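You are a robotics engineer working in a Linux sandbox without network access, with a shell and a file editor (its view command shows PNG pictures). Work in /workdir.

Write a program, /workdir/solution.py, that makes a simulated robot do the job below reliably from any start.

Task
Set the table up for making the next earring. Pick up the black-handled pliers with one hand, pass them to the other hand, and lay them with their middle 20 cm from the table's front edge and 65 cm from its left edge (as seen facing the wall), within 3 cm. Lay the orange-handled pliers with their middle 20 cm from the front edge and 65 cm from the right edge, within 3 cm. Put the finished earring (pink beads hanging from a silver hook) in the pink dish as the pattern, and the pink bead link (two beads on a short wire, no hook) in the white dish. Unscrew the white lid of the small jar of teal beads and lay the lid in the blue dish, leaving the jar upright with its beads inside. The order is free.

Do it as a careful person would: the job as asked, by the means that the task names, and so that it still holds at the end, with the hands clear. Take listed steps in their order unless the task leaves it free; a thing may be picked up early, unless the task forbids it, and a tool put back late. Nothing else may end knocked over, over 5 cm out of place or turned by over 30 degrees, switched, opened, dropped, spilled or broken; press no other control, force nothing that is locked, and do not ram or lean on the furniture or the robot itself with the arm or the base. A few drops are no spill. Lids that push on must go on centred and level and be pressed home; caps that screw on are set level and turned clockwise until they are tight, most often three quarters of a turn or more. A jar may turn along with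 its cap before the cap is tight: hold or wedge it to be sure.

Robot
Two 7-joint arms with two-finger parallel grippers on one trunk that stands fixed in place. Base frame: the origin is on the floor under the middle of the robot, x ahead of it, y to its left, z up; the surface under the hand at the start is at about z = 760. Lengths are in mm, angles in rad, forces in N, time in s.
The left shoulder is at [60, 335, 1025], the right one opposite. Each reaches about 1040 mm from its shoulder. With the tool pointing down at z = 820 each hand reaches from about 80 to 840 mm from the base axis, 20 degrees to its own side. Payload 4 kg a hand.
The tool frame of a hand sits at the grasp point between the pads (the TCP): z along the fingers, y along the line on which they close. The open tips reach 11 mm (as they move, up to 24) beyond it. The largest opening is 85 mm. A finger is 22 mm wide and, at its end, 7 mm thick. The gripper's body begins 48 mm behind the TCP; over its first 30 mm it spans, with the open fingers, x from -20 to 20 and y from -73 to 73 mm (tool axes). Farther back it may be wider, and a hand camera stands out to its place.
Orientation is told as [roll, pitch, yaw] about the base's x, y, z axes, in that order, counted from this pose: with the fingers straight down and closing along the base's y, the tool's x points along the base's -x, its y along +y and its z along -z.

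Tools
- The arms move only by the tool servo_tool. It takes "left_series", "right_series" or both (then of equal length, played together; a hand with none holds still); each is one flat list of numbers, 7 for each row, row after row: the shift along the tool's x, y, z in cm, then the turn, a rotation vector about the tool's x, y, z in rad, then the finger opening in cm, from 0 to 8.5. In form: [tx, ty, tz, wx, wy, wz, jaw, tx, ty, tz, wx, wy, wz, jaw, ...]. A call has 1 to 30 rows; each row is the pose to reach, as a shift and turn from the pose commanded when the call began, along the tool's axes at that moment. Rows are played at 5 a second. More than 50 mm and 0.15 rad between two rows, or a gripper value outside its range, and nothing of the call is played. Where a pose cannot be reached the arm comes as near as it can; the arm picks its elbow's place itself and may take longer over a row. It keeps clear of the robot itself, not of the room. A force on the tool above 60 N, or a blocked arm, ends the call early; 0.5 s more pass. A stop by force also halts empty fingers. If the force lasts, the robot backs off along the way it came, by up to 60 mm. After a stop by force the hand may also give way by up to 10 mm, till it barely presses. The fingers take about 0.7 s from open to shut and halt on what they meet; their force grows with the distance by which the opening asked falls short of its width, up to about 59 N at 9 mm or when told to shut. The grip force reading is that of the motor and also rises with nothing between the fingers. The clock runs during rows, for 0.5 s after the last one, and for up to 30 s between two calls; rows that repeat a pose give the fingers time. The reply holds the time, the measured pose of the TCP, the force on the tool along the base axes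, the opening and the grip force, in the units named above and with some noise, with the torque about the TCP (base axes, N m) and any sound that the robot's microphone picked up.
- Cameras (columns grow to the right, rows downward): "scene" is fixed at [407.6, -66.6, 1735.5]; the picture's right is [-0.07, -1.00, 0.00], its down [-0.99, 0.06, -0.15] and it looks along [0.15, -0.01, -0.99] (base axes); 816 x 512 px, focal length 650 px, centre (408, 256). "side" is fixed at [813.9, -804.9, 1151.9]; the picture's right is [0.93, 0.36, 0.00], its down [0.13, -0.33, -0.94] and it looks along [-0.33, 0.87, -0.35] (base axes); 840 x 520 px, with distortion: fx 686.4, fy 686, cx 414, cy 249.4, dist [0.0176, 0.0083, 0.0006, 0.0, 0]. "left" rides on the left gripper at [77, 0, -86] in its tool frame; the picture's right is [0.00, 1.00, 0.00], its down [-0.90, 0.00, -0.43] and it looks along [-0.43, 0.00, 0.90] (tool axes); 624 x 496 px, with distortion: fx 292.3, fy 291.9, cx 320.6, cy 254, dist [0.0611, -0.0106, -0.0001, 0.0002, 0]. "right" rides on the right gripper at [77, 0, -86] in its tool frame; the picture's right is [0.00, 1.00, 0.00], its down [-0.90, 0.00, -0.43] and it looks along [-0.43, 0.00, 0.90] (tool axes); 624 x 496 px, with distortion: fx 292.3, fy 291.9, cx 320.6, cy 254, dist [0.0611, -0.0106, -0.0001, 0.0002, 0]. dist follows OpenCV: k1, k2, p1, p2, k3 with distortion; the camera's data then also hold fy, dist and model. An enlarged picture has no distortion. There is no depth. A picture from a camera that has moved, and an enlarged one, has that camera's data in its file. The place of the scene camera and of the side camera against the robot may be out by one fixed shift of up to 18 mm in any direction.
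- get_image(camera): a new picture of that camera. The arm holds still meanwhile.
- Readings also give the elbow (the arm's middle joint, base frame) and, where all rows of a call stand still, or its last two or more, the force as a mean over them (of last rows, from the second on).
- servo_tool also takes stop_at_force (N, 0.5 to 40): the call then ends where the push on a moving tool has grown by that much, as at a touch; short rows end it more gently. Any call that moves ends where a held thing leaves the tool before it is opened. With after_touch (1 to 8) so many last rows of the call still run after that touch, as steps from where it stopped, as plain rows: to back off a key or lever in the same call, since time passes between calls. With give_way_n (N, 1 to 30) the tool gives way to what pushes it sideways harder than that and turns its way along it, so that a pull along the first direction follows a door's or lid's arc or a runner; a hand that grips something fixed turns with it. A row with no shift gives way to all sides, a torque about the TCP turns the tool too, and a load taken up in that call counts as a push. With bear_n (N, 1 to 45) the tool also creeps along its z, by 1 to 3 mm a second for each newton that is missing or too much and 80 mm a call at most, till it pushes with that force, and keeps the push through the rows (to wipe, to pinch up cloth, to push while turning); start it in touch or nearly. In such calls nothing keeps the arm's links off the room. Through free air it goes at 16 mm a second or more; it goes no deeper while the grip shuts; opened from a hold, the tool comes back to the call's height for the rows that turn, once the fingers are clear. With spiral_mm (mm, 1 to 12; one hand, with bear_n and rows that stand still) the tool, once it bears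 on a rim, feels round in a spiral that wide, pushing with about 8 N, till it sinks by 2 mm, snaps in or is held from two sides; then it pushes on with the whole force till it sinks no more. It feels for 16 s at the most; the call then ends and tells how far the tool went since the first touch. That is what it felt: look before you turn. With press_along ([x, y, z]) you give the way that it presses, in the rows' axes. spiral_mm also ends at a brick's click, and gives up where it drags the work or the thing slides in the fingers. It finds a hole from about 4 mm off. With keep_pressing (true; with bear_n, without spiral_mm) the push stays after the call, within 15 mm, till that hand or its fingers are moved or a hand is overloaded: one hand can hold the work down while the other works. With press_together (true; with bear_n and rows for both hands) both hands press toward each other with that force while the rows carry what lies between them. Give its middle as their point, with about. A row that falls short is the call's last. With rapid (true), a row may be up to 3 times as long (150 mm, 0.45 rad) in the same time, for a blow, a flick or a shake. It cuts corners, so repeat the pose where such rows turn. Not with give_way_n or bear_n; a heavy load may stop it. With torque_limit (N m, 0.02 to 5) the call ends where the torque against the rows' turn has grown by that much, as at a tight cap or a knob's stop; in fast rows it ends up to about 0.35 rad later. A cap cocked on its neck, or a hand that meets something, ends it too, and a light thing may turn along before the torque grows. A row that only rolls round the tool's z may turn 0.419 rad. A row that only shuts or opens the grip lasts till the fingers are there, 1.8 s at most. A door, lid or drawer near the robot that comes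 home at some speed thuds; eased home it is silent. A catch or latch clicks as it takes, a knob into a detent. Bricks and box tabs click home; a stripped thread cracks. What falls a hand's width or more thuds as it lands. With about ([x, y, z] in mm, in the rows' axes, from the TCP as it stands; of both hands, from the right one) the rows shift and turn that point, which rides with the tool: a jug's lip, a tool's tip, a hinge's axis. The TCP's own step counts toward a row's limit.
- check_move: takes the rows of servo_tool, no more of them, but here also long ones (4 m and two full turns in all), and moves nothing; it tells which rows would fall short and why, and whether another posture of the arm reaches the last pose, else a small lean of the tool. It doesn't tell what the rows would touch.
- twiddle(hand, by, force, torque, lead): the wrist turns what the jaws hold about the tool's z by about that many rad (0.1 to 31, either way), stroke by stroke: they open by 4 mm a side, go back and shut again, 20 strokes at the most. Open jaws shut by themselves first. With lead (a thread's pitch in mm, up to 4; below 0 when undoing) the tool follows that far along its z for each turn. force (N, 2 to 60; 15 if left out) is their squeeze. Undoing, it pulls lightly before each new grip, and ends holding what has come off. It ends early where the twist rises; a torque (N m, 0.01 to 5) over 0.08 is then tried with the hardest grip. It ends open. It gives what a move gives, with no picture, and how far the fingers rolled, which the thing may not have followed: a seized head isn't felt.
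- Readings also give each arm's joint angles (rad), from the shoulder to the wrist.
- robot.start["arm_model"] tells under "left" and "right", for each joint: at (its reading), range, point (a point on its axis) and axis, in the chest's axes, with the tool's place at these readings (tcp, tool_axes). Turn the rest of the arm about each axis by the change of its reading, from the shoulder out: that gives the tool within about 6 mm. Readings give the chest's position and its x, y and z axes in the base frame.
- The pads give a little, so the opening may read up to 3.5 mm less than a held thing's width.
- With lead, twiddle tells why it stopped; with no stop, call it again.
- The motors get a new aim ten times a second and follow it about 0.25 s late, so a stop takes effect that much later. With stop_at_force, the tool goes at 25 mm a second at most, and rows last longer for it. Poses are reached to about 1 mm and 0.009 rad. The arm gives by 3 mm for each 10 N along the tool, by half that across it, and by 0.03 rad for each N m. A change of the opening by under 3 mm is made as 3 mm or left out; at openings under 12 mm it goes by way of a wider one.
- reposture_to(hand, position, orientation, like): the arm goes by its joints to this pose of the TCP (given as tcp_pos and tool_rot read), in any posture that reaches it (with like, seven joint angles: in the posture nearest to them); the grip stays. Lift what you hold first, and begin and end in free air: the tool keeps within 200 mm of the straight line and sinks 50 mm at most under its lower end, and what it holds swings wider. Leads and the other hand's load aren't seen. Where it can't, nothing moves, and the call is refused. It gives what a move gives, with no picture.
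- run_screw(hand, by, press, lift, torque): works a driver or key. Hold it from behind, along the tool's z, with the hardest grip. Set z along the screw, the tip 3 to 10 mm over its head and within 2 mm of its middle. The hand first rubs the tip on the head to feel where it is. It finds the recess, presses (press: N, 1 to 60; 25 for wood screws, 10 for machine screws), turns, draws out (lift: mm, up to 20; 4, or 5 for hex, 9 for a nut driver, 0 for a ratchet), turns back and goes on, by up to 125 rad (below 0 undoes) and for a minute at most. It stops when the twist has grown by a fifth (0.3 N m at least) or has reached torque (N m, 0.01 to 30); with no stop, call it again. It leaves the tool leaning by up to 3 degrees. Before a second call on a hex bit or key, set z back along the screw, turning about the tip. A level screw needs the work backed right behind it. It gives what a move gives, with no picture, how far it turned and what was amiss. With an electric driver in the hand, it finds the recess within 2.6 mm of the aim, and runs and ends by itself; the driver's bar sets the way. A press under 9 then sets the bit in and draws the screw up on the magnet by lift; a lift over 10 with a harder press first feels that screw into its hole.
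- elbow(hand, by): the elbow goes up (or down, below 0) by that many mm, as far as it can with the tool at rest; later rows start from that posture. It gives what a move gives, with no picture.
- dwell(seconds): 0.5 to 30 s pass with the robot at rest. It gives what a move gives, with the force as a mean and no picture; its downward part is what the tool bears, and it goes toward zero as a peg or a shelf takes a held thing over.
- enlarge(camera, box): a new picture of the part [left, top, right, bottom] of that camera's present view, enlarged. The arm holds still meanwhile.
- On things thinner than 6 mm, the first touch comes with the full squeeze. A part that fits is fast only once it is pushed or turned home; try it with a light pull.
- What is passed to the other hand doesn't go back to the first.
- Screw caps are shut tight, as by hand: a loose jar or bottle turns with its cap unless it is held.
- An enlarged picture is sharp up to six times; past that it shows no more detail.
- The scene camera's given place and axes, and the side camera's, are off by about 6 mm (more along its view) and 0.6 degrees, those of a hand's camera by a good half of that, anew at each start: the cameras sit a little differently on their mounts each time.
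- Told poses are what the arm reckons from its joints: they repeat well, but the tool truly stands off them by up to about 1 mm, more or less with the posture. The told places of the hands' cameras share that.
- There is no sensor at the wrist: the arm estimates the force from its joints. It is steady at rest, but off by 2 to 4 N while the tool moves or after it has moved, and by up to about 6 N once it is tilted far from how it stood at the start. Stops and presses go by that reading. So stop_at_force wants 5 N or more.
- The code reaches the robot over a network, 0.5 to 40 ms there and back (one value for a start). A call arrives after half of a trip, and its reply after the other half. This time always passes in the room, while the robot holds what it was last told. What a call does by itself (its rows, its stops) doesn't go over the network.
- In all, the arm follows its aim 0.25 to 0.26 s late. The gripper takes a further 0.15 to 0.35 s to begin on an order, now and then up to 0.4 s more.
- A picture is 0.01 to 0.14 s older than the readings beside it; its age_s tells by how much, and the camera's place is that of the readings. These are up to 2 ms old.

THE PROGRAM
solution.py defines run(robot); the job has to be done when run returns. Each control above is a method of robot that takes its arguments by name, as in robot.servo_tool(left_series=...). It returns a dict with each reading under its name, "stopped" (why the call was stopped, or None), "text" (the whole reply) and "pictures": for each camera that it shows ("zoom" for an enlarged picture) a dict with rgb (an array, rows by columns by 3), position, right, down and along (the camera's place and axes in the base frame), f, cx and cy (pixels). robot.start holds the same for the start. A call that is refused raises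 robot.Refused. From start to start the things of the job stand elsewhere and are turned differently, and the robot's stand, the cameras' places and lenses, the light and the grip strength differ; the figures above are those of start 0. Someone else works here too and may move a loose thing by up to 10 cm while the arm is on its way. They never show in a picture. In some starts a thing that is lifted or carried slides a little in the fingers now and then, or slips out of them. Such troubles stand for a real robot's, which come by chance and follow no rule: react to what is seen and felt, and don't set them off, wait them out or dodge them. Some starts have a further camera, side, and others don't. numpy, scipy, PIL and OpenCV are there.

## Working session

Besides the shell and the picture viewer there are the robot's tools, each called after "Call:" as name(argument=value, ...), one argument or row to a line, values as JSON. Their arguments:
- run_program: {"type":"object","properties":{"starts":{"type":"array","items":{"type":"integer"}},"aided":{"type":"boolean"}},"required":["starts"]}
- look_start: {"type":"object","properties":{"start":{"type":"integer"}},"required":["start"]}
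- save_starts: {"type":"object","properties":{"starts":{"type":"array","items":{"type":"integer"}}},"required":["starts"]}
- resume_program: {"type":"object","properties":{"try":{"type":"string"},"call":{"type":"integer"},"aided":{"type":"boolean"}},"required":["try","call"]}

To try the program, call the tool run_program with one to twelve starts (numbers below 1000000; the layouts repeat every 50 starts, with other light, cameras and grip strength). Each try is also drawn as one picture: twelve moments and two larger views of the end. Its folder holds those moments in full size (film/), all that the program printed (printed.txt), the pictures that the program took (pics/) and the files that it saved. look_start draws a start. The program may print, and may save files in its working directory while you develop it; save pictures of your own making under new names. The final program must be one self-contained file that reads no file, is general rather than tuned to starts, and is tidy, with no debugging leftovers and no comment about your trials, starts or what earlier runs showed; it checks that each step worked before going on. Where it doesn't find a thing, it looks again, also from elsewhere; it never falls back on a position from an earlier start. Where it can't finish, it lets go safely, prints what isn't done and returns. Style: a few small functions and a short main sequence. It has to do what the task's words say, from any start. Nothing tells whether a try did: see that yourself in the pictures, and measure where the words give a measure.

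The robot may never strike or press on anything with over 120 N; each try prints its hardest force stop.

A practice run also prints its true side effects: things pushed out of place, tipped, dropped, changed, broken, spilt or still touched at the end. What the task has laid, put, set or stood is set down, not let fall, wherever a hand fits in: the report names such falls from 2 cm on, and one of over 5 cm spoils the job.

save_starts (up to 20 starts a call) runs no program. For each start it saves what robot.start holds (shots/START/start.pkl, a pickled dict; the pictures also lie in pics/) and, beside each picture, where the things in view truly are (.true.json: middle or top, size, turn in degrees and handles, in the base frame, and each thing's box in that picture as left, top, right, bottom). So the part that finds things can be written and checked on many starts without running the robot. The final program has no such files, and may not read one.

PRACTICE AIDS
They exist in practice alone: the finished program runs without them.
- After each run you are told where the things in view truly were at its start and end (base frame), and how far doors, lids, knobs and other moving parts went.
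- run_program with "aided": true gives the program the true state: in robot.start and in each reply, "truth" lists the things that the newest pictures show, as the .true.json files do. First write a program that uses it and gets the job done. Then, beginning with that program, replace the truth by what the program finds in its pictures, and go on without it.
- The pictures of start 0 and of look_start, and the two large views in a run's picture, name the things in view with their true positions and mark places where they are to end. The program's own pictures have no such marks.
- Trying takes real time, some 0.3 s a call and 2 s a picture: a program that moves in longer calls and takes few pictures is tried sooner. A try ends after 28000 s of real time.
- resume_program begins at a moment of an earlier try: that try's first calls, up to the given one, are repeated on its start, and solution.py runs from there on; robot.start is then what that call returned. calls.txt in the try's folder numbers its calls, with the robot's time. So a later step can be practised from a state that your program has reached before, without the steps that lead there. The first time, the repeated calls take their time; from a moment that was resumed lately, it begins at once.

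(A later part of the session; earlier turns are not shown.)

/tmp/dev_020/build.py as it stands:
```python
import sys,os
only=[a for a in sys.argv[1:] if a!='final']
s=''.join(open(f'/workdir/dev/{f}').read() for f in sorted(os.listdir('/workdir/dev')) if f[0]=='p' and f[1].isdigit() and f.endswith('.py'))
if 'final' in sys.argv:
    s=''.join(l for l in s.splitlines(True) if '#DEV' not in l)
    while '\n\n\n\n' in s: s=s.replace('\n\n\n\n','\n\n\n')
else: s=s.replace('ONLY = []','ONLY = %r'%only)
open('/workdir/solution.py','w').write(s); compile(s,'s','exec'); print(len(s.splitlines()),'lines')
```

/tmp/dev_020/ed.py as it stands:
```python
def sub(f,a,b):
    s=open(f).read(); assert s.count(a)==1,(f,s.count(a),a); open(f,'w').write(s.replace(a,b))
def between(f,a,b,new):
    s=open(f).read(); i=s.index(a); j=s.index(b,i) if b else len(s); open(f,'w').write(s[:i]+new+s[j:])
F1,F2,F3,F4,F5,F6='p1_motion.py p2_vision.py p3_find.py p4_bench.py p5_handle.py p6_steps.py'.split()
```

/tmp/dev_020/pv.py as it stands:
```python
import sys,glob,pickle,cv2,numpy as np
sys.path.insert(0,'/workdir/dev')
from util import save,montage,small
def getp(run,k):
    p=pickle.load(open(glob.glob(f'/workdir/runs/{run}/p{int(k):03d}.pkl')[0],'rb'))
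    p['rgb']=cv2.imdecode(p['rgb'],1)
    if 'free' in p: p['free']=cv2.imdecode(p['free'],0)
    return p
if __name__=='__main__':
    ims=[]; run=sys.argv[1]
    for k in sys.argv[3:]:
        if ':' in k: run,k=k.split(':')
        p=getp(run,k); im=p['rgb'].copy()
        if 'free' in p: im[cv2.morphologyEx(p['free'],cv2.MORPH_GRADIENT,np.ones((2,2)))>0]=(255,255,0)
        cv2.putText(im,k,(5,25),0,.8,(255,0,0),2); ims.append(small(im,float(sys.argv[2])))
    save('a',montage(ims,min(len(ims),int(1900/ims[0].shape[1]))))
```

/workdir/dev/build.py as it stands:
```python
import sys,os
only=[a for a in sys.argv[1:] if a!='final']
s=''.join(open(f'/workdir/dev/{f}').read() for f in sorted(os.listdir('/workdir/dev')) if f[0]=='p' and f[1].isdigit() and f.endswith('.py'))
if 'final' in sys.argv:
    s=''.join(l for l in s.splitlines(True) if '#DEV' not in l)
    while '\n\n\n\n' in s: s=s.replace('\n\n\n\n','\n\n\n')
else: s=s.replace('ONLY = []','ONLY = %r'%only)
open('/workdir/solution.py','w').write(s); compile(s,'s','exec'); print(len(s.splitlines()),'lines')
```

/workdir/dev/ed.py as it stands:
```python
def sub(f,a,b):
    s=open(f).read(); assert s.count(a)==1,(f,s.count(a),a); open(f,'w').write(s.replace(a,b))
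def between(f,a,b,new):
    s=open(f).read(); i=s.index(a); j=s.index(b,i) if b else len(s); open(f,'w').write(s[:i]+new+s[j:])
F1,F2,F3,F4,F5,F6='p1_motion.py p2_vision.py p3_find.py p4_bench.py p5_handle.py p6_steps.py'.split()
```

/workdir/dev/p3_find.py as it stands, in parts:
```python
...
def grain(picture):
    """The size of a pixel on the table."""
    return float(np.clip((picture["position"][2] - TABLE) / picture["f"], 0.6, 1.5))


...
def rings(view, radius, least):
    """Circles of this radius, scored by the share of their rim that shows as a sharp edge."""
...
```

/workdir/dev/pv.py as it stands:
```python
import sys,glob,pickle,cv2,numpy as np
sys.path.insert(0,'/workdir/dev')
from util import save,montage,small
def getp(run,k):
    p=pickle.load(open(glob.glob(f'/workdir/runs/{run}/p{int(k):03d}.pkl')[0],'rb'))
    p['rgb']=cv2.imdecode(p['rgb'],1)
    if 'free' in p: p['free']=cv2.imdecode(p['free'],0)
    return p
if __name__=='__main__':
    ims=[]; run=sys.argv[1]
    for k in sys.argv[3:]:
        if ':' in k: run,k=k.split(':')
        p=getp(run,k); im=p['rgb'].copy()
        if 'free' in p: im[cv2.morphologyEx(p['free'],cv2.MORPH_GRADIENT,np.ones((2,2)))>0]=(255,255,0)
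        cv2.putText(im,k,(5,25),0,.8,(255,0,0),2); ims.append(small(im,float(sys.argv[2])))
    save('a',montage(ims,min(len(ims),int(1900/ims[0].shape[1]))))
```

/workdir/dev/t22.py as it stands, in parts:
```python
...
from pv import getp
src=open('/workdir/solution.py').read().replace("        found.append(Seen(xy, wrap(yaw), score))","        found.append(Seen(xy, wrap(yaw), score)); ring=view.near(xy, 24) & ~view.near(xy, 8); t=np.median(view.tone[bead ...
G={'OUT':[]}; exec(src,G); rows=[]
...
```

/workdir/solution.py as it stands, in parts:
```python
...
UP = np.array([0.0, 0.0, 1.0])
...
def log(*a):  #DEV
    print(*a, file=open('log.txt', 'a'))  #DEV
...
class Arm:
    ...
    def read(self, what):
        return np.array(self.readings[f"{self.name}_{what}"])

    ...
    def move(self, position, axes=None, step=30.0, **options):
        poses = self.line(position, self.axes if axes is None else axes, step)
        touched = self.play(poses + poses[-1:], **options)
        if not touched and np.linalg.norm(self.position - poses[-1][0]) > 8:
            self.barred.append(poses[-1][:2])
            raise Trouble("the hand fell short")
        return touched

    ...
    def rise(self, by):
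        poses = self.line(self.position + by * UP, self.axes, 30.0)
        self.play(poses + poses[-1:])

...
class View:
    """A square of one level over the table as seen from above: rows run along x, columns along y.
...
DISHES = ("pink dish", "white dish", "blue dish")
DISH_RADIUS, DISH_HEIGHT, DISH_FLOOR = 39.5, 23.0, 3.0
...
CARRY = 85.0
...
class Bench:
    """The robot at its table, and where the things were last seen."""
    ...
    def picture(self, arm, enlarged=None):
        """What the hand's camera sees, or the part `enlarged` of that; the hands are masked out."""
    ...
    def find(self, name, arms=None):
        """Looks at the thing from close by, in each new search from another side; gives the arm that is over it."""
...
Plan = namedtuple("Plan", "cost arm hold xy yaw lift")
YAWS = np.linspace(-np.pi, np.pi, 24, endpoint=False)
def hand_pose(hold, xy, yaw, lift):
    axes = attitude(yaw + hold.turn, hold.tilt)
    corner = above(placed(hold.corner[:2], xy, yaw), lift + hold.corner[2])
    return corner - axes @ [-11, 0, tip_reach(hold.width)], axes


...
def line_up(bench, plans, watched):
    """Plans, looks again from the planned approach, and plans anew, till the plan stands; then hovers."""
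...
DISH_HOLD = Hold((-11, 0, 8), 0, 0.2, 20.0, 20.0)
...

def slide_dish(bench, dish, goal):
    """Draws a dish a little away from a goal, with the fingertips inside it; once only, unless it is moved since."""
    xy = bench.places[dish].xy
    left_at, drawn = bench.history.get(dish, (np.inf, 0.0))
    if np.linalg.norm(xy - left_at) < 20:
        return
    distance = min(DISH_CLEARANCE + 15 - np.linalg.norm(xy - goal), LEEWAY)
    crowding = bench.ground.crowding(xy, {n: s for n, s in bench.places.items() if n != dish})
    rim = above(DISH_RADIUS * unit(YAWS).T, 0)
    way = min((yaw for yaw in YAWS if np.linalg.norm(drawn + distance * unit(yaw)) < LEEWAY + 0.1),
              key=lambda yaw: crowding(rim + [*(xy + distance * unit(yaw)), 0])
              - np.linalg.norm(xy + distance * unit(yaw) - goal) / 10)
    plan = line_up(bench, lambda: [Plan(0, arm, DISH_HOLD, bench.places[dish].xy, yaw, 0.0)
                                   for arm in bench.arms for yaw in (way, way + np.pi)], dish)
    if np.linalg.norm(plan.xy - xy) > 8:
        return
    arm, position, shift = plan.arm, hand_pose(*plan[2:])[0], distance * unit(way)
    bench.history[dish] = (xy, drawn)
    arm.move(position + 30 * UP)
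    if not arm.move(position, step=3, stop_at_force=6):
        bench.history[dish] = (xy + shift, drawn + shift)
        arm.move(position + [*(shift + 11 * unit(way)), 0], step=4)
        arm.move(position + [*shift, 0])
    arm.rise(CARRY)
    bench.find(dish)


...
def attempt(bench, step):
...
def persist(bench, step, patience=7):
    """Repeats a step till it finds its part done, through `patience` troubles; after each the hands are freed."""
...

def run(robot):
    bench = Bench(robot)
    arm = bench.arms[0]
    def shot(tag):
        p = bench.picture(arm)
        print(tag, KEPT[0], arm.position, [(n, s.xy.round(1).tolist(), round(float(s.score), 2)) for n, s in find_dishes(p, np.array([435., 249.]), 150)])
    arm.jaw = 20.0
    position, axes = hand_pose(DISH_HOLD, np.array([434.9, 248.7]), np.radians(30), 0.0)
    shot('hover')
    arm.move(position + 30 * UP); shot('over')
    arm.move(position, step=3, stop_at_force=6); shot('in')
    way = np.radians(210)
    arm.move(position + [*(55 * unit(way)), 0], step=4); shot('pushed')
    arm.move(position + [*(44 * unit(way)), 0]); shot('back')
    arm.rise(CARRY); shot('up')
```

View /workdir/view/a.png

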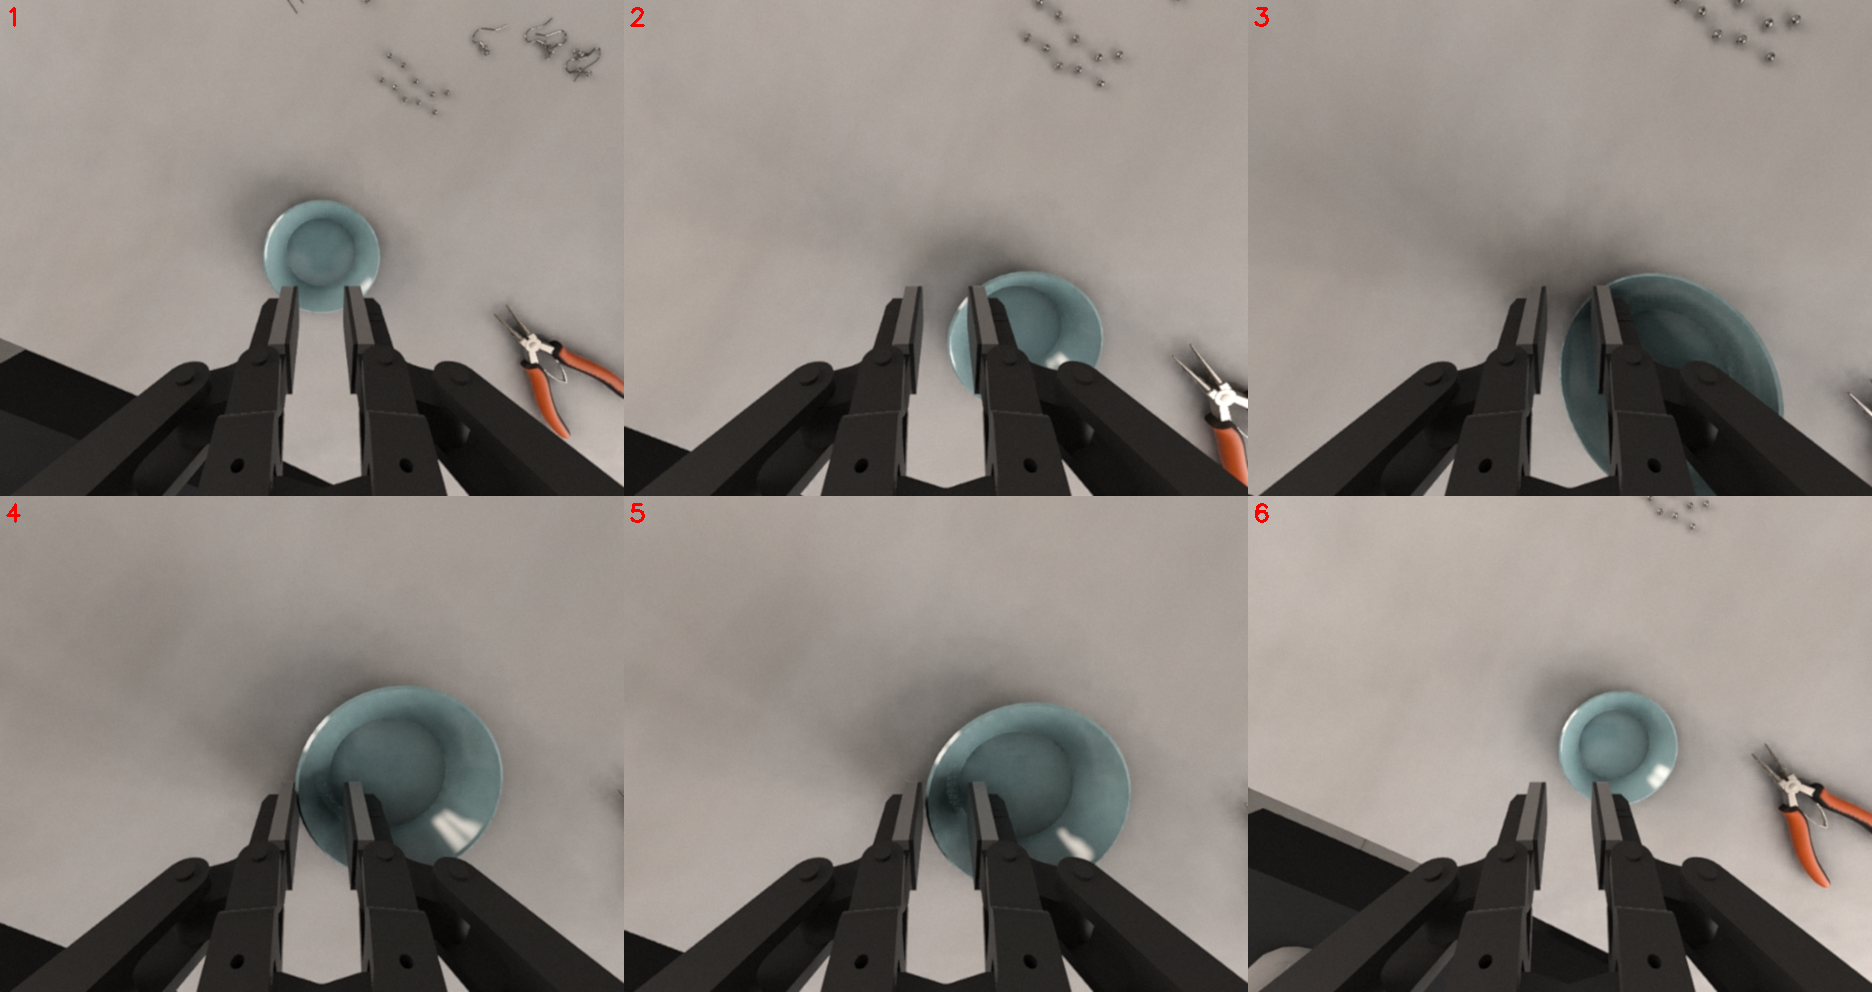

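```bash
cd /workdir/dev; cat p2_vision.py; sed -n 1,75p p3_find.py
```

```text
# ---------------------------------------------------------------- pictures

def project(picture, points):
    """Pixel (column, row) of base-frame points."""
    rays = points - picture["position"]
    flat = np.stack([rays @ picture["right"], rays @ picture["down"]], -1)
    flat /= np.maximum(rays @ picture["along"], 1.0)[..., None]
    k1, k2 = picture.get("dist", (0, 0))[:2]
    r2 = np.minimum((flat ** 2).sum(-1, keepdims=True), 3.0)
    focal = [picture["f"], picture.get("fy", picture["f"])]
    return flat * (1 + k1 * r2 + k2 * r2 ** 2) * focal + [picture["cx"] - 0.5, picture["cy"] - 0.5]


def remount(picture, mount):
    """The picture with its camera shifted along its own axes and rolled by `mount`."""
    axes = np.stack([picture["right"], picture["down"], picture["along"]], 1)
    right, down, _ = (axes @ Rotation.from_euler("z", mount[3]).as_matrix()).T
    return dict(picture, position=picture["position"] + axes @ mount[:3], right=right, down=down)


def uncovered(picture, solids):
    """Mask of the pixels that these convex solids, given as sets of points, leave free."""
    free = np.ones(picture["rgb"].shape[:2], np.uint8)
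    for points in solids:
        if np.all((points - picture["position"]) @ picture["along"] > 1):
            cv2.fillConvexPoly(free, cv2.convexHull(project(picture, points).astype(np.int32)), 0)
    return free


def pad_outline(opening, side):
    """The rounded end of a pad's inner face, in the tool frame."""
    arc = np.linspace(0, np.pi, 40)
    x = PAD_CORNER * np.cos(arc) + np.sign(np.cos(arc)) * (11 - PAD_CORNER)
    z = tip_reach(opening) - PAD_CORNER * (1 - np.sin(arc))
    return np.stack([x, np.full(40, side * opening / 2), z], 1)


def pad_pixels(picture):
    """Pixels of the dark pad face in an enlarged picture of a fingertip."""
    grey = cv2.GaussianBlur(picture["rgb"].mean(2), (0, 0), 1.2)
    dark, light = np.percentile(grey, [4, 75])
    labels, _ = ndimage.label(ndimage.binary_opening(grey < dark + 0.22 * (light - dark), iterations=3))
    sizes = np.bincount(labels.ravel())[1:]
    return np.argwhere(labels == 1 + np.argmax(sizes))[:, ::-1]


def fit_mount(pictures, position, axes, opening):
    """The camera's correction that puts both fingertips where they are seen."""
    def extremes(pixels, side):
        return np.array([pixels[:, 1].min(), (side * pixels[:, 0]).min()])

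    seen = {side: extremes(pad_pixels(p), side) - 0.5 for side, p in pictures.items()}

    def errors(mount):
        return np.concatenate([
            extremes(project(remount(p, mount), position + pad_outline(opening, side) @ axes.T), side) - seen[side]
            for side, p in pictures.items()])

    return least_squares(errors, np.zeros(4), x_scale=[1, 1, 1, 0.01]).x


class View:
    """A square of one level over the table as seen from above: rows run along x, columns along y.

    `tone` holds the logarithm of each colour against that of the bare table."""

    def __init__(self, picture, centre, radius, cell, height):
        steps = np.arange(-radius, radius + cell / 2, cell)
        self.cell, self.corner = cell, np.asarray(centre[:2]) - radius
        self.xy = centre[:2] + np.stack(np.meshgrid(steps, steps, indexing="ij"), -1)
        pixels = project(picture, above(self.xy, height)).astype(np.float32)
        free = picture.get("free", np.ones(picture["rgb"].shape[:2], np.uint8))
        self.valid = cv2.remap(free, pixels, None, cv2.INTER_NEAREST) > 0
        shrink = picture["f"] * cell / (picture["position"][2] - TABLE)
        rgb = cv2.GaussianBlur(picture["rgb"].astype(np.float32), (0, 0), max(0.4 * shrink, 0.5))
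        self.tone = np.log(cv2.remap(rgb, pixels, None, cv2.INTER_LINEAR, borderMode=cv2.BORDER_REPLICATE) + 8)
        self.tone -= table_tone(picture["rgb"][free > 0])
        self.tone[~self.valid] = 0

    def mix(self, red, green, blue):
        return self.tone @ np.float32([red, green, blue])

    def sample(self, image, xy):
        index = np.moveaxis((xy - self.corner) / self.cell, -1, 0)
        return ndimage.map_coordinates(image, index, order=1, mode="nearest")

    def near(self, xy, radius):
        return np.linalg.norm(self.xy - xy[:2], axis=-1) < radius


def table_tone(pixels):
    """The table is the commonest of the brighter colours."""
    tones = np.log(pixels.reshape(-1, 3)[::7].astype(np.float32) + 8)
    grey = tones.mean(1)
    return np.median(tones[grey > np.percentile(grey, 40)], 0)


# ---------------------------------------------------------------- recognising things

DEBUG = False  #DEV
Seen = namedtuple("Seen", "xy yaw score")
Pliers = namedtuple("Pliers", "handle nose middles colour")

# Pliers lie with the pivot at the origin and the nose along x; `handle` is the left one's centre line,
# and `middles` are the middle of the whole tool and that of the half that carries the pivot.
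PLIERS = {
    "black pliers": Pliers(
        along([(-25, 20), (-34.5, 30), (-43.5, 36.5), (-53.5, 41.2), (-63.5, 44), (-74.5, 45.4), (-83, 45.2)], 16),
        30, np.array([(-30, 0), (-33, -21)]), (-0.33, -0.33, -0.33, 0.6)),
    "orange pliers": Pliers(
        along([(-17, 11.8), (-27, 13.4), (-37, 17.5), (-47, 22), (-57, 25.8), (-67, 28), (-77, 28.8), (-83, 28.4)], 16),
        37, np.array([(-25, 0), (-25.5, -12)]), (1.0, -0.4, -0.6, 0.4))}
# The earring's hook from its hinge, which is 8 mm from the middle of the two beads.
HOOK = along([(3.5, 0), (8, 0), (10.5, 3), (13.8, 4.5), (16.6, 3.2), (17.4, -0.4), (16, -7.4), (17.5, -14.5)], 30)
BEADS, BEAD_WIDTH = {"earring": "pink dish", "link": "white dish"}, 5.7
DISHES = ("pink dish", "white dish", "blue dish")
DISH_RADIUS, DISH_HEIGHT, DISH_FLOOR = 39.5, 23.0, 3.0
LID_RADIUS, LID_HEIGHT, JAR_HEIGHT = 22.3, 12.0, 61.0


def blur(image, sigma):
    return cv2.GaussianBlur(np.asarray(image, np.float32), (0, 0), sigma)


def disc(radius):
    return cv2.getStructuringElement(cv2.MORPH_ELLIPSE, (2 * radius + 1,) * 2)


def grain(picture):
    """The size of a pixel on the table."""
    return float(np.clip((picture["position"][2] - TABLE) / picture["f"], 0.6, 1.5))


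def peaks(view, score, least, apart):
    """The best places of a score map, as indices."""
    tops = np.argwhere((score > least) & (score == ndimage.maximum_filter(score, int(apart / view.cell))))
    return sorted(map(tuple, tops), key=lambda k: -score[k])[:12]


def table_corner(picture, guess, side, radius):
    """The table's front corner on this side: where it is brighter than the floor along both edges."""
    view = View(picture, guess, radius + 150, 1.5, 0)
    light, inner = view.mix(0.33, 0.33, 0.33), ndimage.binary_erosion(view.valid, iterations=6)
    steps = []
    for axis, sign in ((0, 1), (1, -side)):
        step = sign * ndimage.gaussian_filter(light, 1.5, order=np.eye(2, dtype=int)[axis]) * inner
        inward = 1 if axis else -side
        mean = ndimage.uniform_filter1d(np.tanh(step / 0.1), 81, axis=1 - axis, origin=-40 * inward)
        steps.append(np.maximum(mean, 0))
    score = steps[0] * steps[1] * view.near(guess, radius)
    best = np.unravel_index(np.argmax(score), score.shape)
    log('corner', side, view.xy[best].round(1), score[best])  #DEV
    return view.xy[best] if score[best] > 0.05 else None


def rings(view, radius, least):
    """Circles of this radius, scored by the share of their rim that shows as a sharp edge."""
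    tone = blur(view.tone, 0.7)
    slope = cv2.Sobel(tone, cv2.CV_32F, 0, 1) + 1j * cv2.Sobel(tone, cv2.CV_32F, 1, 0)
    inner = ndimage.binary_erosion(view.valid, iterations=4)
    if not inner.any():
        return []
    energy = (np.abs(slope) ** 2).sum(2)
    window = int(5 / view.cell) | 3
    crest = energy - ndimage.minimum_filter(energy, window)
    crest /= ndimage.maximum_filter(energy, window) + 3 * np.median(energy[inner]) + 0.002
    edges = (slope ** 2).sum(2) / (energy + 1e-9) * np.sqrt(crest) * inner
    span = np.arange(-int(radius / view.cell) - 3, int(radius / view.cell) + 4) * view.cell
    offsets = span[:, None] + 1j * span
    rim = np.exp(-((np.abs(offsets) - radius) / max(view.cell, 1.0)) ** 2)
```

```bash
cd /workdir/dev; sed -n 75,112p p3_find.py; python - <<'E'
import sys
sys.path.insert(0,'/workdir')
import solution as S, numpy as np
from pv import getp
for k in range(1,7):
    p=getp('047_start4201',k)
    v=S.View(p,np.array([435.,249.]),130,S.grain(p),S.DISH_HEIGHT)
    print(k,[(s.xy.round(1).tolist(),round(float(s.score),2)) for s in S.rings(v,S.DISH_RADIUS,0.08)[:4]])
E
```

```text
    rim = np.exp(-((np.abs(offsets) - radius) / max(view.cell, 1.0)) ** 2)
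    kernel = rim * np.exp(2j * np.angle(offsets)) / rim.sum()
    score = sum(cv2.filter2D(np.float32(part(edges)), -1, np.float32(part(kernel)), borderType=cv2.BORDER_CONSTANT)
                for part in (np.real, np.imag))
    return [Seen(view.xy[k], 0.0, score[k]) for k in peaks(view, score, least, radius)]


def glaze(view, xy, inner, outer):
    """The colour of a pale, ring-shaped patch: pink, blue, white or None."""
    tones = view.tone[view.near(xy, outer) & ~view.near(xy, inner) & view.valid]
    if len(tones) < 30 or np.percentile(tones.max(1), 12) < -0.75:
        return None
    red, green, blue = np.median(tones, 0)
    if DEBUG: print('     glaze', xy, np.round([red - green, blue - red, green, np.percentile(tones.max(1), 12)], 2))  #DEV
    if abs(red - green) < 0.07:
        return "white" if abs(blue - red) < 0.17 else None
    return "pink" if 0.07 < red - green < 0.35 else "blue" if blue - red > 0.07 else None


def find_dishes(picture, centre, radius):
    view = View(picture, centre, radius, grain(picture), DISH_HEIGHT)
    return [(f"{glaze(view, ring.xy, 28, 38)} dish", ring) for ring in rings(view, DISH_RADIUS, 0.42)]


def find_lids(picture, centre, radius, height):
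    """White discs of the lid's size whose top is even and not in deep shade."""
    view = View(picture, centre, radius, grain(picture), height)
    light = blur(view.mix(0.33, 0.33, 0.33), 1 / view.cell)
    tops = [(ring, light[view.near(ring.xy, 18)]) for ring in rings(view, LID_RADIUS, 0.33 if height > 30 else 0.45)]
    return [ring for ring, top in tops
            if glaze(view, ring.xy, 0, 19) == "white" and top.std() - 0.2 * top.mean() < 0.07]


def shows_teal(picture, xy):
    """Whether teal beads are seen in the lower half of a jar that stands here."""
    foot = above(xy + 17 * unit(np.arange(12) * np.pi / 6).T, 3)
    jar = uncovered(picture, [np.r_[foot, foot + 30 * UP]]) == 0
    tones = np.log(blur(picture["rgb"], 0.7)[jar] + 8) - table_tone(picture["rgb"][picture["free"] > 0])
1 [([436.6, 249.2], 0.44), ([443.4, 270.8], 0.35), ([521.9, 222.2], 0.12), ([520.4, 249.2], 0.11)]
2 [([429.8, 196.4], 0.29), ([509.6, 146.6], 0.09), ([518.6, 222.8], 0.08)]
3 [([424.4, 203.0], 0.2), ([504.8, 251.0], 0.09), ([513.2, 227.6], 0.08), ([505.4, 276.8], 0.08)]
4 [([416.6, 200.6], 0.32), ([416.0, 223.4], 0.21), ([484.4, 282.8], 0.08)]
5 [([416.6, 200.0], 0.29), ([418.4, 224.6], 0.2), ([414.2, 286.4], 0.11)]
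6 [([416.8, 200.2], 0.49), ([422.8, 224.1], 0.35), ([507.7, 252.4], 0.1), ([500.3, 163.7], 0.09)]
```

```bash
cd /workdir; ls runs/046_start4201/pics | grep "scene.png" | tr '\n' ' '; python - <<'E'
import cv2,numpy as np,glob
a=cv2.imread('runs/046_start4201/film/01_25s.png'); b=cv2.imread('runs/046_start4201/film/11_513s.png')
fs=sorted(glob.glob('runs/046_start4201/pics/*_scene.png'))
c,d=cv2.imread(fs[1]),cv2.imread(fs[-1])
top=np.hstack([cv2.resize(x,(c.shape[1],c.shape[0])) for x in (a,b)])
cv2.imwrite('view/a.png',np.vstack([top,np.hstack([c,d])]))
E
```

```text
000_scene.png 029_scene.png 030_scene.png 083_scene.png 394_scene.png 419_scene.png 
```

View /workdir/view/a.png

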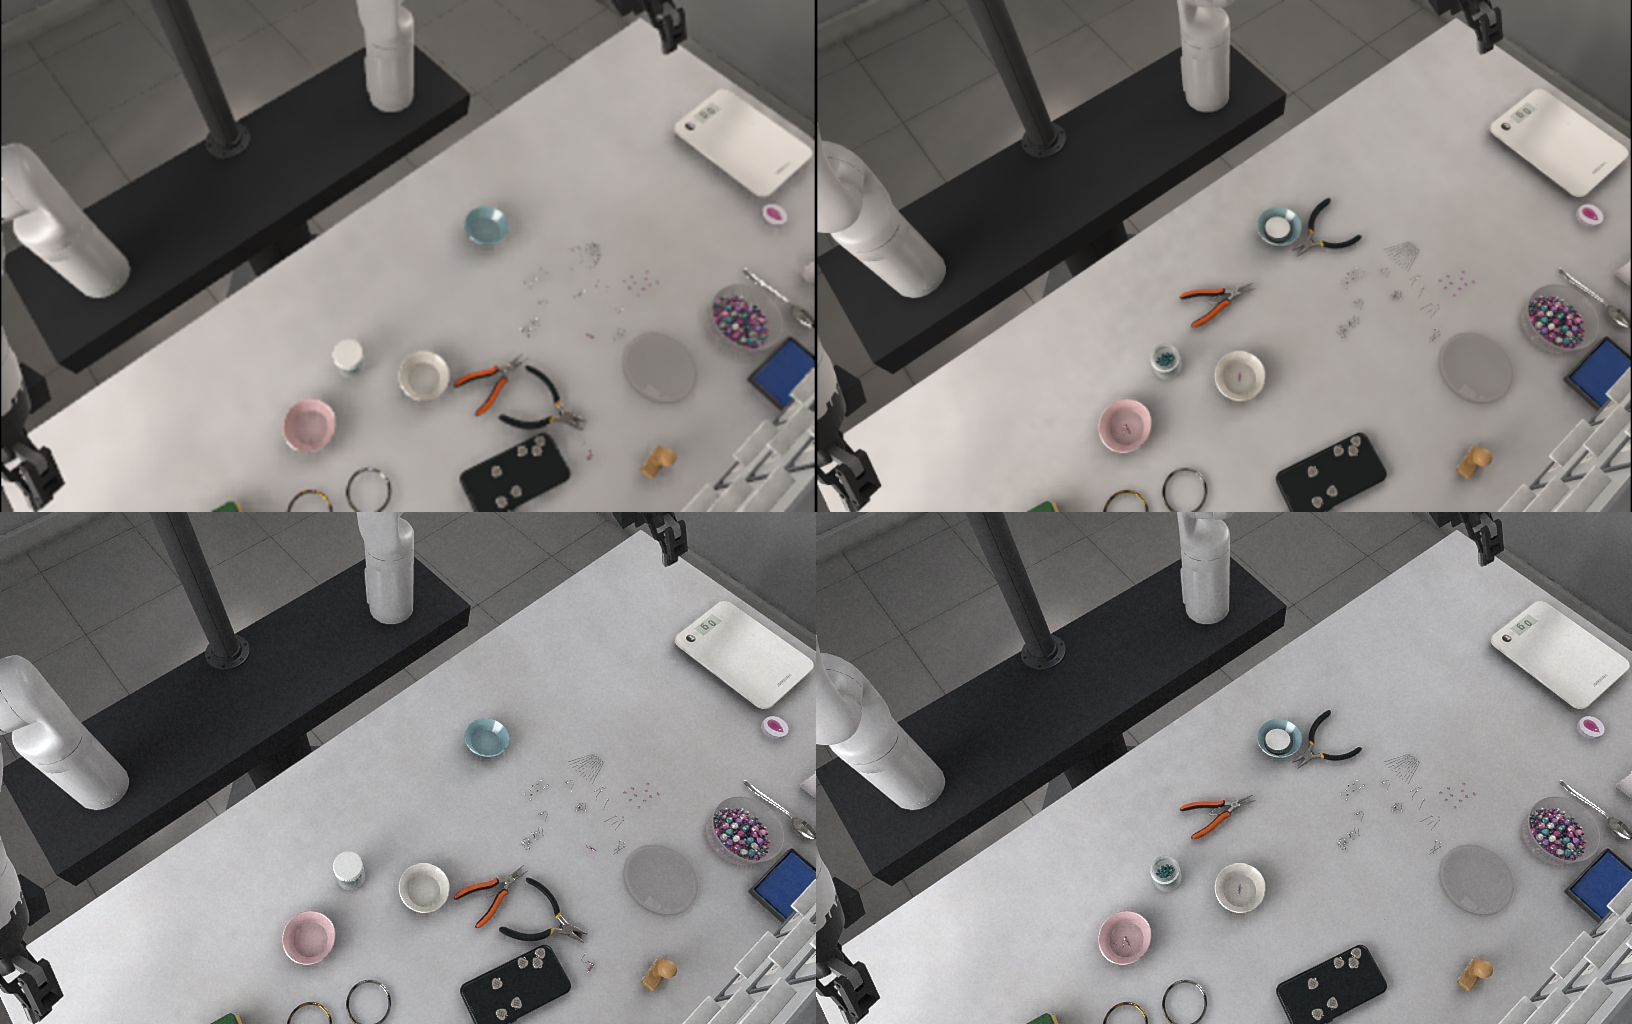

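```bash
cd /workdir; python - <<'E'
s=open('/workdir/solution.py').read()
i=s.index("    arm.move(position, step=3, stop_at_force=6); shot('in')")
s=s[:i]+"    arm.rise(60); shot('up')\n"
open('/workdir/solution.py','w').write(s)
E
```

```text
(no output)
```

Call:
resume_program(
  try="046_start4201",
  call=158,
)

```text
start 4201: the program ran to its end; ended at 195 s after 5 calls; force stops 0; side effects: none; picture: runs/048_start4201/film.png
truly, at the start (base frame, mm): flat-nose pliers middle [739.0, 86.0, 765.0], turned -90.0 degrees; work table top [650.0, 150.0, 760.0], turned -90.0 degrees; round-nose pliers middle [658.0, 74.0, 766.0], turned -90.0 degrees; bead earring middle [813.0, 112.0, 761.0], turned 107.0 degrees; sorting dish middle [521.0, -198.0, 772.0], turned 88.0 degrees; bead link middle [694.0, 246.0, 763.0], turned 114.0 degrees; sorting dish middle [573.0, -14.0, 772.0], turned 175.0 degrees; teal bead jar middle [480.0, -90.0, 789.0], turned -90.0 degrees; sorting dish middle [435.0, 249.0, 772.0], turned -96.0 degrees; jar lid middle [480.0, -90.0, 815.0], turned -90.0 degrees; steel bangle middle [650.0, -185.0, 762.0], turned -90.0 degrees; brass bangle middle [620.0, -270.0, 762.0], turned -90.0 degrees; sponge middle [580.0, -380.0, 776.0]; gift box lid middle [770.0, -210.0, 781.0], turned -90.0 degrees; gift box middle [770.0, -210.0, 773.0], turned -90.0 degrees; round-nose pliers handle middle [632.0, 70.0, 766.0], turned to -0.0 degrees (shut 0.0, open 15.0)
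truly, at the end (base frame, mm): flat-nose pliers middle [739.0, 86.0, 765.0], turned -90.0 degrees; work table top [650.0, 150.0, 760.0], turned -90.0 degrees; round-nose pliers middle [458.0, 45.0, 766.0], turned -103.0 degrees; bead earring middle [516.0, -206.0, 765.0], turned -160.0 degrees; sorting dish middle [521.0, -198.0, 772.0], turned 88.0 degrees; bead link middle [572.0, -14.0, 767.0], turned 43.0 degrees; sorting dish middle [573.0, -14.0, 772.0], turned 175.0 degrees; teal bead jar middle [480.0, -90.0, 789.0], turned -90.0 degrees; sorting dish middle [429.0, 196.0, 772.0], turned -91.0 degrees; spacer bead middle [551.0, 253.0, 762.0], turned -39.0 degrees; spacer bead middle [554.0, 244.0, 762.0], turned -131.0 degrees; spacer bead middle [554.0, 262.0, 762.0], turned 156.0 degrees; spacer bead middle [555.0, 232.0, 762.0], turned -20.0 degrees; spacer bead middle [553.0, 272.0, 762.0], turned -4.0 degrees; spacer bead middle [563.0, 239.0, 762.0], turned -146.0 degrees; spacer bead middle [563.0, 253.0, 762.0], turned 95.0 degrees
truly, parts that move: round-nose pliers handle turns from 0 (shut) to 15 (open) degrees: -0 at the start, -0 to -0 on the way, -0 at the end
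hover 1 [430.6 246.4 879. ] [('blue dish', [436.1, 249.3], 0.44)]
over 2 [430.8 245.4 823.6] []
up 3 [430.2 245.6 884.2] [('blue dish', [429.7, 197.0], 0.42)]
```

```bash
cd /workdir/dev; cat > e3.py <<'E'
from ed import *
sub(F6,'''def slide_dish(bench, dish, goal):
''','''def enter_dish(bench, plan):
    """Lowers the fingertips into a dish; on the way and there, its half-hidden rim must show round them."""
    position = hand_pose(*plan[2:])[0]
    for height, options in ((30, {}), (0, dict(step=3, stop_at_force=6))):
        touched = plan.arm.move(position + height * UP, **options)
        view = View(bench.picture(plan.arm), plan.xy, 70, 0.6, DISH_HEIGHT)
        log('rim', height, [((s.xy - plan.xy).round(1).tolist(), round(float(s.score), 2)) for s in rings(view, DISH_RADIUS, 0.05)[:3]])  #DEV
        if touched or not any(np.linalg.norm(ring.xy - plan.xy) < 8 for ring in rings(view, DISH_RADIUS, 0.1)):
            return False
    return True


def slide_dish(bench, dish, goal):
''')
sub(F6,'''    bench.history[dish] = (xy, drawn)
    arm.move(position + 30 * UP)
    if not arm.move(position, step=3, stop_at_force=6):
''','''    if enter_dish(bench, plan):
''')
E
python e3.py && python build.py && cd .. && python - <<'E'
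s=open('solution.py').read()
i=s.index('def run(robot):')
s=s[:i]+'''def run(robot):
    bench = Bench(robot)
    persist(bench, survey)
    def probe(bench, dish):
        bench.find(dish)
        plan = line_up(bench, lambda: [Plan(0, arm, DISH_HOLD, bench.places[dish].xy, yaw, 0.0) for arm in bench.arms for yaw in YAWS], dish)
        log('enter', dish, enter_dish(bench, plan))
        plan.arm.rise(CARRY)
    for dish in DISHES:
        attempt(bench, lambda b: probe(b, dish))
'''
open('solution.py','w').write(s)
E
```

```text
1471 lines
```

Call:
run_program(
  starts=[4201,4026,4049,4043],
)

```text
start 4201: the program ran to its end; ended at 70 s after 72 calls; force stops 0; side effects: none; picture: runs/049_start4201/film.png
truly, at the start (base frame, mm): flat-nose pliers middle [739.0, 86.0, 765.0], turned -90.0 degrees; work table top [650.0, 150.0, 760.0], turned -90.0 degrees; round-nose pliers middle [658.0, 74.0, 766.0], turned -90.0 degrees; bead earring middle [813.0, 112.0, 761.0], turned 107.0 degrees; sorting dish middle [521.0, -198.0, 772.0], turned 88.0 degrees; bead link middle [694.0, 246.0, 763.0], turned 114.0 degrees; sorting dish middle [573.0, -14.0, 772.0], turned 175.0 degrees; teal bead jar middle [480.0, -90.0, 789.0], turned -90.0 degrees; sorting dish middle [435.0, 249.0, 772.0], turned -96.0 degrees; jar lid middle [480.0, -90.0, 815.0], turned -90.0 degrees; steel bangle middle [650.0, -185.0, 762.0], turned -90.0 degrees; brass bangle middle [620.0, -270.0, 762.0], turned -90.0 degrees; sponge middle [580.0, -380.0, 776.0]; gift box lid middle [770.0, -210.0, 781.0], turned -90.0 degrees; gift box middle [770.0, -210.0, 773.0], turned -90.0 degrees; round-nose pliers handle middle [632.0, 70.0, 766.0], turned to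 -0.0 degrees (shut 0.0, open 15.0)
truly, at the end (base frame, mm): flat-nose pliers middle [739.0, 86.0, 765.0], turned -90.0 degrees; work table top [650.0, 150.0, 760.0], turned -90.0 degrees; round-nose pliers middle [658.0, 74.0, 766.0], turned -90.0 degrees; bead earring middle [813.0, 112.0, 761.0], turned 107.0 degrees; sorting dish middle [521.0, -198.0, 772.0], turned 88.0 degrees; bead link middle [694.0, 246.0, 763.0], turned 114.0 degrees; sorting dish middle [573.0, -14.0, 772.0], turned 175.0 degrees; teal bead jar middle [480.0, -90.0, 789.0], turned -90.0 degrees; sorting dish middle [435.0, 249.0, 772.0], turned -96.0 degrees; spacer bead middle [551.0, 253.0, 762.0], turned -39.0 degrees; spacer bead middle [554.0, 244.0, 762.0], turned -131.0 degrees; spacer bead middle [554.0, 262.0, 762.0], turned 156.0 degrees; spacer bead middle [555.0, 232.0, 762.0], turned -20.0 degrees; spacer bead middle [553.0, 272.0, 762.0], turned -4.0 degrees; spacer bead middle [563.0, 239.0, 762.0], turned -146.0 degrees; spacer bead middle [563.0, 253.0, 762.0], turned 95.0 degrees
truly, parts that move: round-nose pliers handle turns from 0 (shut) to 15 (open) degrees: -0 at the start, -0 to -0 on the way, -0 at the end; kitchen scale tare button slides from 0 (shut) to 2 (open) mm: -0 at the start, -0 to -0 on the way, -0 at the end; cleaner start key slides from 0 (shut) to 2 (open) mm: -0 at the start, -0 to -0 on the way, -0 at the end; hook eye turns from 0 (shut) to 70 (open) degrees: -0 at the start, -0 to -0 on the way, -0 at the end

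start 4026: the program ran to its end; ended at 60 s after 68 calls; force stops 0; side effects: none; picture: runs/049_start4026/film.png
truly, at the start (base frame, mm): flat-nose pliers middle [839.0, 36.0, 765.0], turned -90.0 degrees; work table top [750.0, 100.0, 760.0], turned -90.0 degrees; round-nose pliers middle [719.0, 23.0, 766.0], turned -90.0 degrees; sorting dish middle [810.0, -160.0, 772.0], turned -90.0 degrees; bead link middle [794.0, 196.0, 763.0], turned 114.0 degrees; sorting dish middle [700.0, -109.0, 772.0], turned 85.0 degrees; teal bead jar middle [580.0, -140.0, 789.0], turned -90.0 degrees; sorting dish middle [579.0, 0.0, 772.0], turned -141.0 degrees; jar lid middle [580.0, -140.0, 815.0], turned -90.0 degrees; sponge middle [680.0, -430.0, 776.0]; brass bangle middle [720.0, -320.0, 762.0], turned -90.0 degrees; steel bangle middle [750.0, -235.0, 762.0], turned -90.0 degrees; ear hook middle [693.0, 255.0, 761.0], turned -35.0 degrees; head pin middle [668.0, 314.0, 761.0], turned 160.0 degrees; round-nose pliers handle middle [693.0, 19.0, 766.0], turned to -0.0 degrees (shut 0.0, open 15.0); head pin middle [672.0, 314.0, 761.0], turned 164.0 degrees
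truly, at the end (base frame, mm): flat-nose pliers middle [839.0, 36.0, 765.0], turned -90.0 degrees; work table top [750.0, 100.0, 760.0], turned -90.0 degrees; round-nose pliers middle [719.0, 23.0, 766.0], turned -90.0 degrees; bead earring middle [788.0, -82.0, 761.0], turned 163.0 degrees; sorting dish middle [781.0, -171.0, 772.0], turned -91.0 degrees; bead link middle [794.0, 196.0, 763.0], turned 114.0 degrees; sorting dish middle [700.0, -109.0, 772.0], turned 85.0 degrees; teal bead jar middle [580.0, -140.0, 789.0], turned -90.0 degrees; sorting dish middle [579.0, 0.0, 772.0], turned -141.0 degrees; jar lid middle [580.0, -140.0, 815.0], turned -90.0 degrees; round-nose pliers handle middle [693.0, 19.0, 766.0], turned to -0.0 degrees (shut 0.0, open 15.0); spacer bead middle [655.0, 182.0, 762.0], turned -20.0 degrees; ear hook middle [721.0, 150.0, 761.0], turned -5.0 degrees; ear hook middle [705.0, 176.0, 761.0], turned -29.0 degrees; bead drop middle [802.0, -79.0, 763.0], turned to -101.7 degrees (shut -125.0, open 125.0); flat-nose pliers handle middle [834.0, 75.0, 764.0], turned to -0.0 degrees (shut 0.0, open 24.0)
truly, parts that move: round-nose pliers handle turns from 0 (shut) to 15 (open) degrees: -0 at the start, -0 to -0 on the way, -0 at the end; kitchen scale tare button slides from 0 (shut) to 2 (open) mm: -0 at the start, -0 to -0 on the way, -0 at the end; cleaner start key slides from 0 (shut) to 2 (open) mm: -0 at the start, -0 to -0 on the way, -0 at the end; cleaner time key slides from 0 (shut) to 2 (open) mm: -0 at the start, -0 to -0 on the way, -0 at the end; bead drop turns from -125 (shut) to 125 (open) degrees: -101.7 at the start, -101.7 to -101.7 on the way, -101.7 at the end; phone side button slides from 0 (shut) to 1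 (open) mm: -0 at the start, -0 to -0 on the way, -0 at the end; flat-nose pliers handle turns from 0 (shut) to 24 (open) degrees: -0 at the start, -0 to -0 on the way, -0 at the end

start 4049: the program ran to its end; ended at 72 s after 72 calls; force stops 0; side effects: none; picture: runs/049_start4049/film.png
truly, at the start (base frame, mm): flat-nose pliers middle [789.0, 36.0, 765.0], turned -90.0 degrees; work table top [700.0, 100.0, 760.0], turned -90.0 degrees; round-nose pliers middle [674.0, -16.0, 766.0], turned -90.0 degrees; sorting dish middle [760.0, -160.0, 772.0], turned -90.0 degrees; bead link middle [744.0, 196.0, 763.0], turned 114.0 degrees; sorting dish middle [431.0, -164.0, 772.0], turned -14.0 degrees; teal bead jar middle [530.0, -140.0, 789.0], turned -90.0 degrees; sorting dish middle [414.0, 141.0, 772.0], turned 30.0 degrees; jar lid middle [530.0, -140.0, 815.0], turned -90.0 degrees; ear hook middle [655.0, 176.0, 761.0], turned -29.0 degrees; ear hook middle [671.0, 150.0, 761.0], turned -5.0 degrees; ear hook middle [643.0, 255.0, 761.0], turned -35.0 degrees; round-nose pliers handle middle [648.0, -20.0, 766.0], turned to -0.0 degrees (shut 0.0, open 15.0); head pin middle [618.0, 314.0, 761.0], turned 160.0 degrees; head pin middle [622.0, 314.0, 761.0], turned 164.0 degrees; head pin middle [626.0, 313.0, 761.0], turned 169.0 degrees
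truly, at the end (base frame, mm): flat-nose pliers middle [789.0, 36.0, 765.0], turned -90.0 degrees; work table top [700.0, 100.0, 760.0], turned -90.0 degrees; round-nose pliers middle [674.0, -16.0, 766.0], turned -90.0 degrees; sorting dish middle [760.0, -160.0, 772.0], turned -90.0 degrees; bead link middle [744.0, 196.0, 763.0], turned 114.0 degrees; sorting dish middle [431.0, -164.0, 772.0], turned -14.0 degrees; teal bead jar middle [530.0, -140.0, 789.0], turned -90.0 degrees; sorting dish middle [414.0, 141.0, 772.0], turned 30.0 degrees; ear hook middle [655.0, 176.0, 761.0], turned -29.0 degrees; ear hook middle [643.0, 255.0, 761.0], turned -35.0 degrees; ear hook middle [671.0, 150.0, 761.0], turned -5.0 degrees; head pin middle [618.0, 314.0, 761.0], turned 160.0 degrees; head pin middle [622.0, 314.0, 761.0], turned 164.0 degrees; head pin middle [626.0, 313.0, 761.0], turned 169.0 degrees; head pin middle [631.0, 313.0, 761.0], turned 174.0 degrees; round-nose pliers handle middle [648.0, -20.0, 766.0], turned to -0.0 degrees (shut 0.0, open 15.0)
truly, parts that move: round-nose pliers handle turns from 0 (shut) to 15 (open) degrees: -0 at the start, -0 to -0 on the way, -0 at the end; kitchen scale tare button slides from 0 (shut) to 2 (open) mm: -0 at the start, -0 to -0 on the way, -0 at the end; cleaner start key slides from 0 (shut) to 2 (open) mm: -0 at the start, -0 to -0 on the way, -0 at the end; phone side button slides from 0 (shut) to 1 (open) mm: -0 at the start, -0 to -0 on the way, -0 at the end

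start 4043: the program ran to its end; ended at 71 s after 72 calls; force stops 0; side effects: none; picture: runs/049_start4043/film.png
truly, at the start (base frame, mm): flat-nose pliers middle [689.0, 36.0, 765.0], turned -90.0 degrees; work table top [600.0, 100.0, 760.0], turned -90.0 degrees; round-nose pliers middle [564.0, -3.0, 766.0], turned -90.0 degrees; sorting dish middle [660.0, -160.0, 772.0], turned -90.0 degrees; bead link middle [644.0, 196.0, 763.0], turned 114.0 degrees; sorting dish middle [335.0, -140.0, 772.0], turned 117.0 degrees; teal bead jar middle [430.0, -140.0, 789.0], turned -90.0 degrees; sorting dish middle [402.0, 248.0, 772.0], turned -152.0 degrees; jar lid middle [430.0, -140.0, 815.0], turned -90.0 degrees; ear hook middle [543.0, 255.0, 761.0], turned -35.0 degrees; ear hook middle [555.0, 176.0, 761.0], turned -29.0 degrees; ear hook middle [583.0, 237.0, 761.0], turned -151.0 degrees; ear hook middle [587.0, 241.0, 761.0], turned -1.0 degrees; ear hook middle [571.0, 150.0, 761.0], turned -5.0 degrees; head pin middle [518.0, 314.0, 761.0], turned 160.0 degrees; head pin middle [526.0, 313.0, 761.0], turned 169.0 degrees
truly, at the end (base frame, mm): flat-nose pliers middle [689.0, 36.0, 765.0], turned -90.0 degrees; work table top [600.0, 100.0, 760.0], turned -90.0 degrees; round-nose pliers middle [564.0, -3.0, 766.0], turned -90.0 degrees; sorting dish middle [660.0, -160.0, 772.0], turned -90.0 degrees; bead link middle [644.0, 196.0, 763.0], turned 114.0 degrees; sorting dish middle [304.0, -226.0, 772.0], turned 118.0 degrees; teal bead jar middle [430.0, -140.0, 789.0], turned -90.0 degrees; sorting dish middle [402.0, 248.0, 772.0], turned -152.0 degrees; spacer bead middle [503.0, 222.0, 762.0], turned -4.0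 degrees; spacer bead middle [504.0, 212.0, 762.0], turned 156.0 degrees; spacer bead middle [501.0, 203.0, 762.0], turned -39.0 degrees; spacer bead middle [504.0, 194.0, 762.0], turned -131.0 degrees; spacer bead middle [517.0, 225.0, 762.0], turned -5.0 degrees; spacer bead middle [517.0, 215.0, 762.0], turned -88.0 degrees; spacer bead middle [513.0, 203.0, 762.0], turned 95.0 degrees; spacer bead middle [505.0, 182.0, 762.0], turned -20.0 degrees
truly, parts that move: round-nose pliers handle turns from 0 (shut) to 15 (open) degrees: -0 at the start, -0 to -0 on the way, -0 at the end; cleaner time key slides from 0 (shut) to 2 (open) mm: -0 at the start, -0 to -0 on the way, -0 at the end; cleaner start key slides from 0 (shut) to 2 (open) mm: -0 at the start, -0 to -0 on the way, -0 at the end; kitchen scale tare button slides from 0 (shut) to 2 (open) mm: -0 at the start, -0 to -0 on the way, -0 at the end; phone side button slides from 0 (shut) to 1 (open) mm: -0 at the start, -0 to -0 on the way, -0 at the end
```

```bash
cd /workdir; grep -h "^rim\|^enter\|TROUBLE" runs/049_*/log.txt | cut -c1-130
```

```text
rim 30 [([55.4, -15.4], 0.13), ([-22.0, -7.0], 0.12), ([57.8, 65.0], 0.1)]
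enter pink dish False
rim 30 [([0.8, 0.8], 0.41), ([69.8, 38.0], 0.06), ([66.2, -43.0], 0.06)]
rim 0 [([0.8, 0.8], 0.29), ([66.8, -41.8], 0.06), ([65.6, 28.4], 0.05)]
enter white dish True
rim 30 [([0.8, 0.2], 0.38)]
rim 0 [([0.2, -1.0], 0.24)]
enter blue dish True
rim 30 [([0.8, 1.4], 0.4), ([62.6, 65.6], 0.1), ([68.6, -13.6], 0.09)]
rim 0 [([0.8, 0.8], 0.25), ([68.6, 63.8], 0.11), ([68.0, -11.2], 0.1)]
enter pink dish True
rim 30 [([-21.4, -48.4], 0.15), ([18.2, 30.2], 0.09), ([24.2, 56.6], 0.07)]
enter white dish False
rim 30 [([0.2, 0.2], 0.36)]
rim 0 [([-1.0, -1.0], 0.26)]
enter blue dish True
rim 30 [([0.8, 0.2], 0.38), ([47.6, -11.2], 0.1), ([56.6, 66.8], 0.09)]
rim 0 [([1.4, 0.2], 0.26), ([65.6, 64.4], 0.11), ([40.4, -8.2], 0.1)]
enter pink dish True
rim 30 [([0.2, 0.8], 0.39), ([-53.8, 65.6], 0.06), ([-67.6, 40.4], 0.05)]
rim 0 [([0.8, 0.8], 0.27), ([-66.4, 56.0], 0.06)]
enter white dish True
rim 30 [([1.4, 0.2], 0.37)]
rim 0 [([0.8, -1.0], 0.26)]
enter blue dish True
rim 30 [([0.8, 0.2], 0.39)]
rim 0 [([0.2, 0.8], 0.27)]
enter pink dish True
rim 30 [([0.8, -0.4], 0.41), ([-47.8, 69.2], 0.06), ([69.2, 21.8], 0.05)]
rim 0 [([0.2, -0.4], 0.28), ([69.2, 23.0], 0.07), ([-57.4, 62.0], 0.05)]
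enter white dish True
rim 30 [([0.2, 1.4], 0.38), ([69.8, 60.8], 0.05), ([-53.2, 65.6], 0.05)]
rim 0 [([0.2, 0.2], 0.23), ([69.8, 60.8], 0.06)]
enter blue dish True
```

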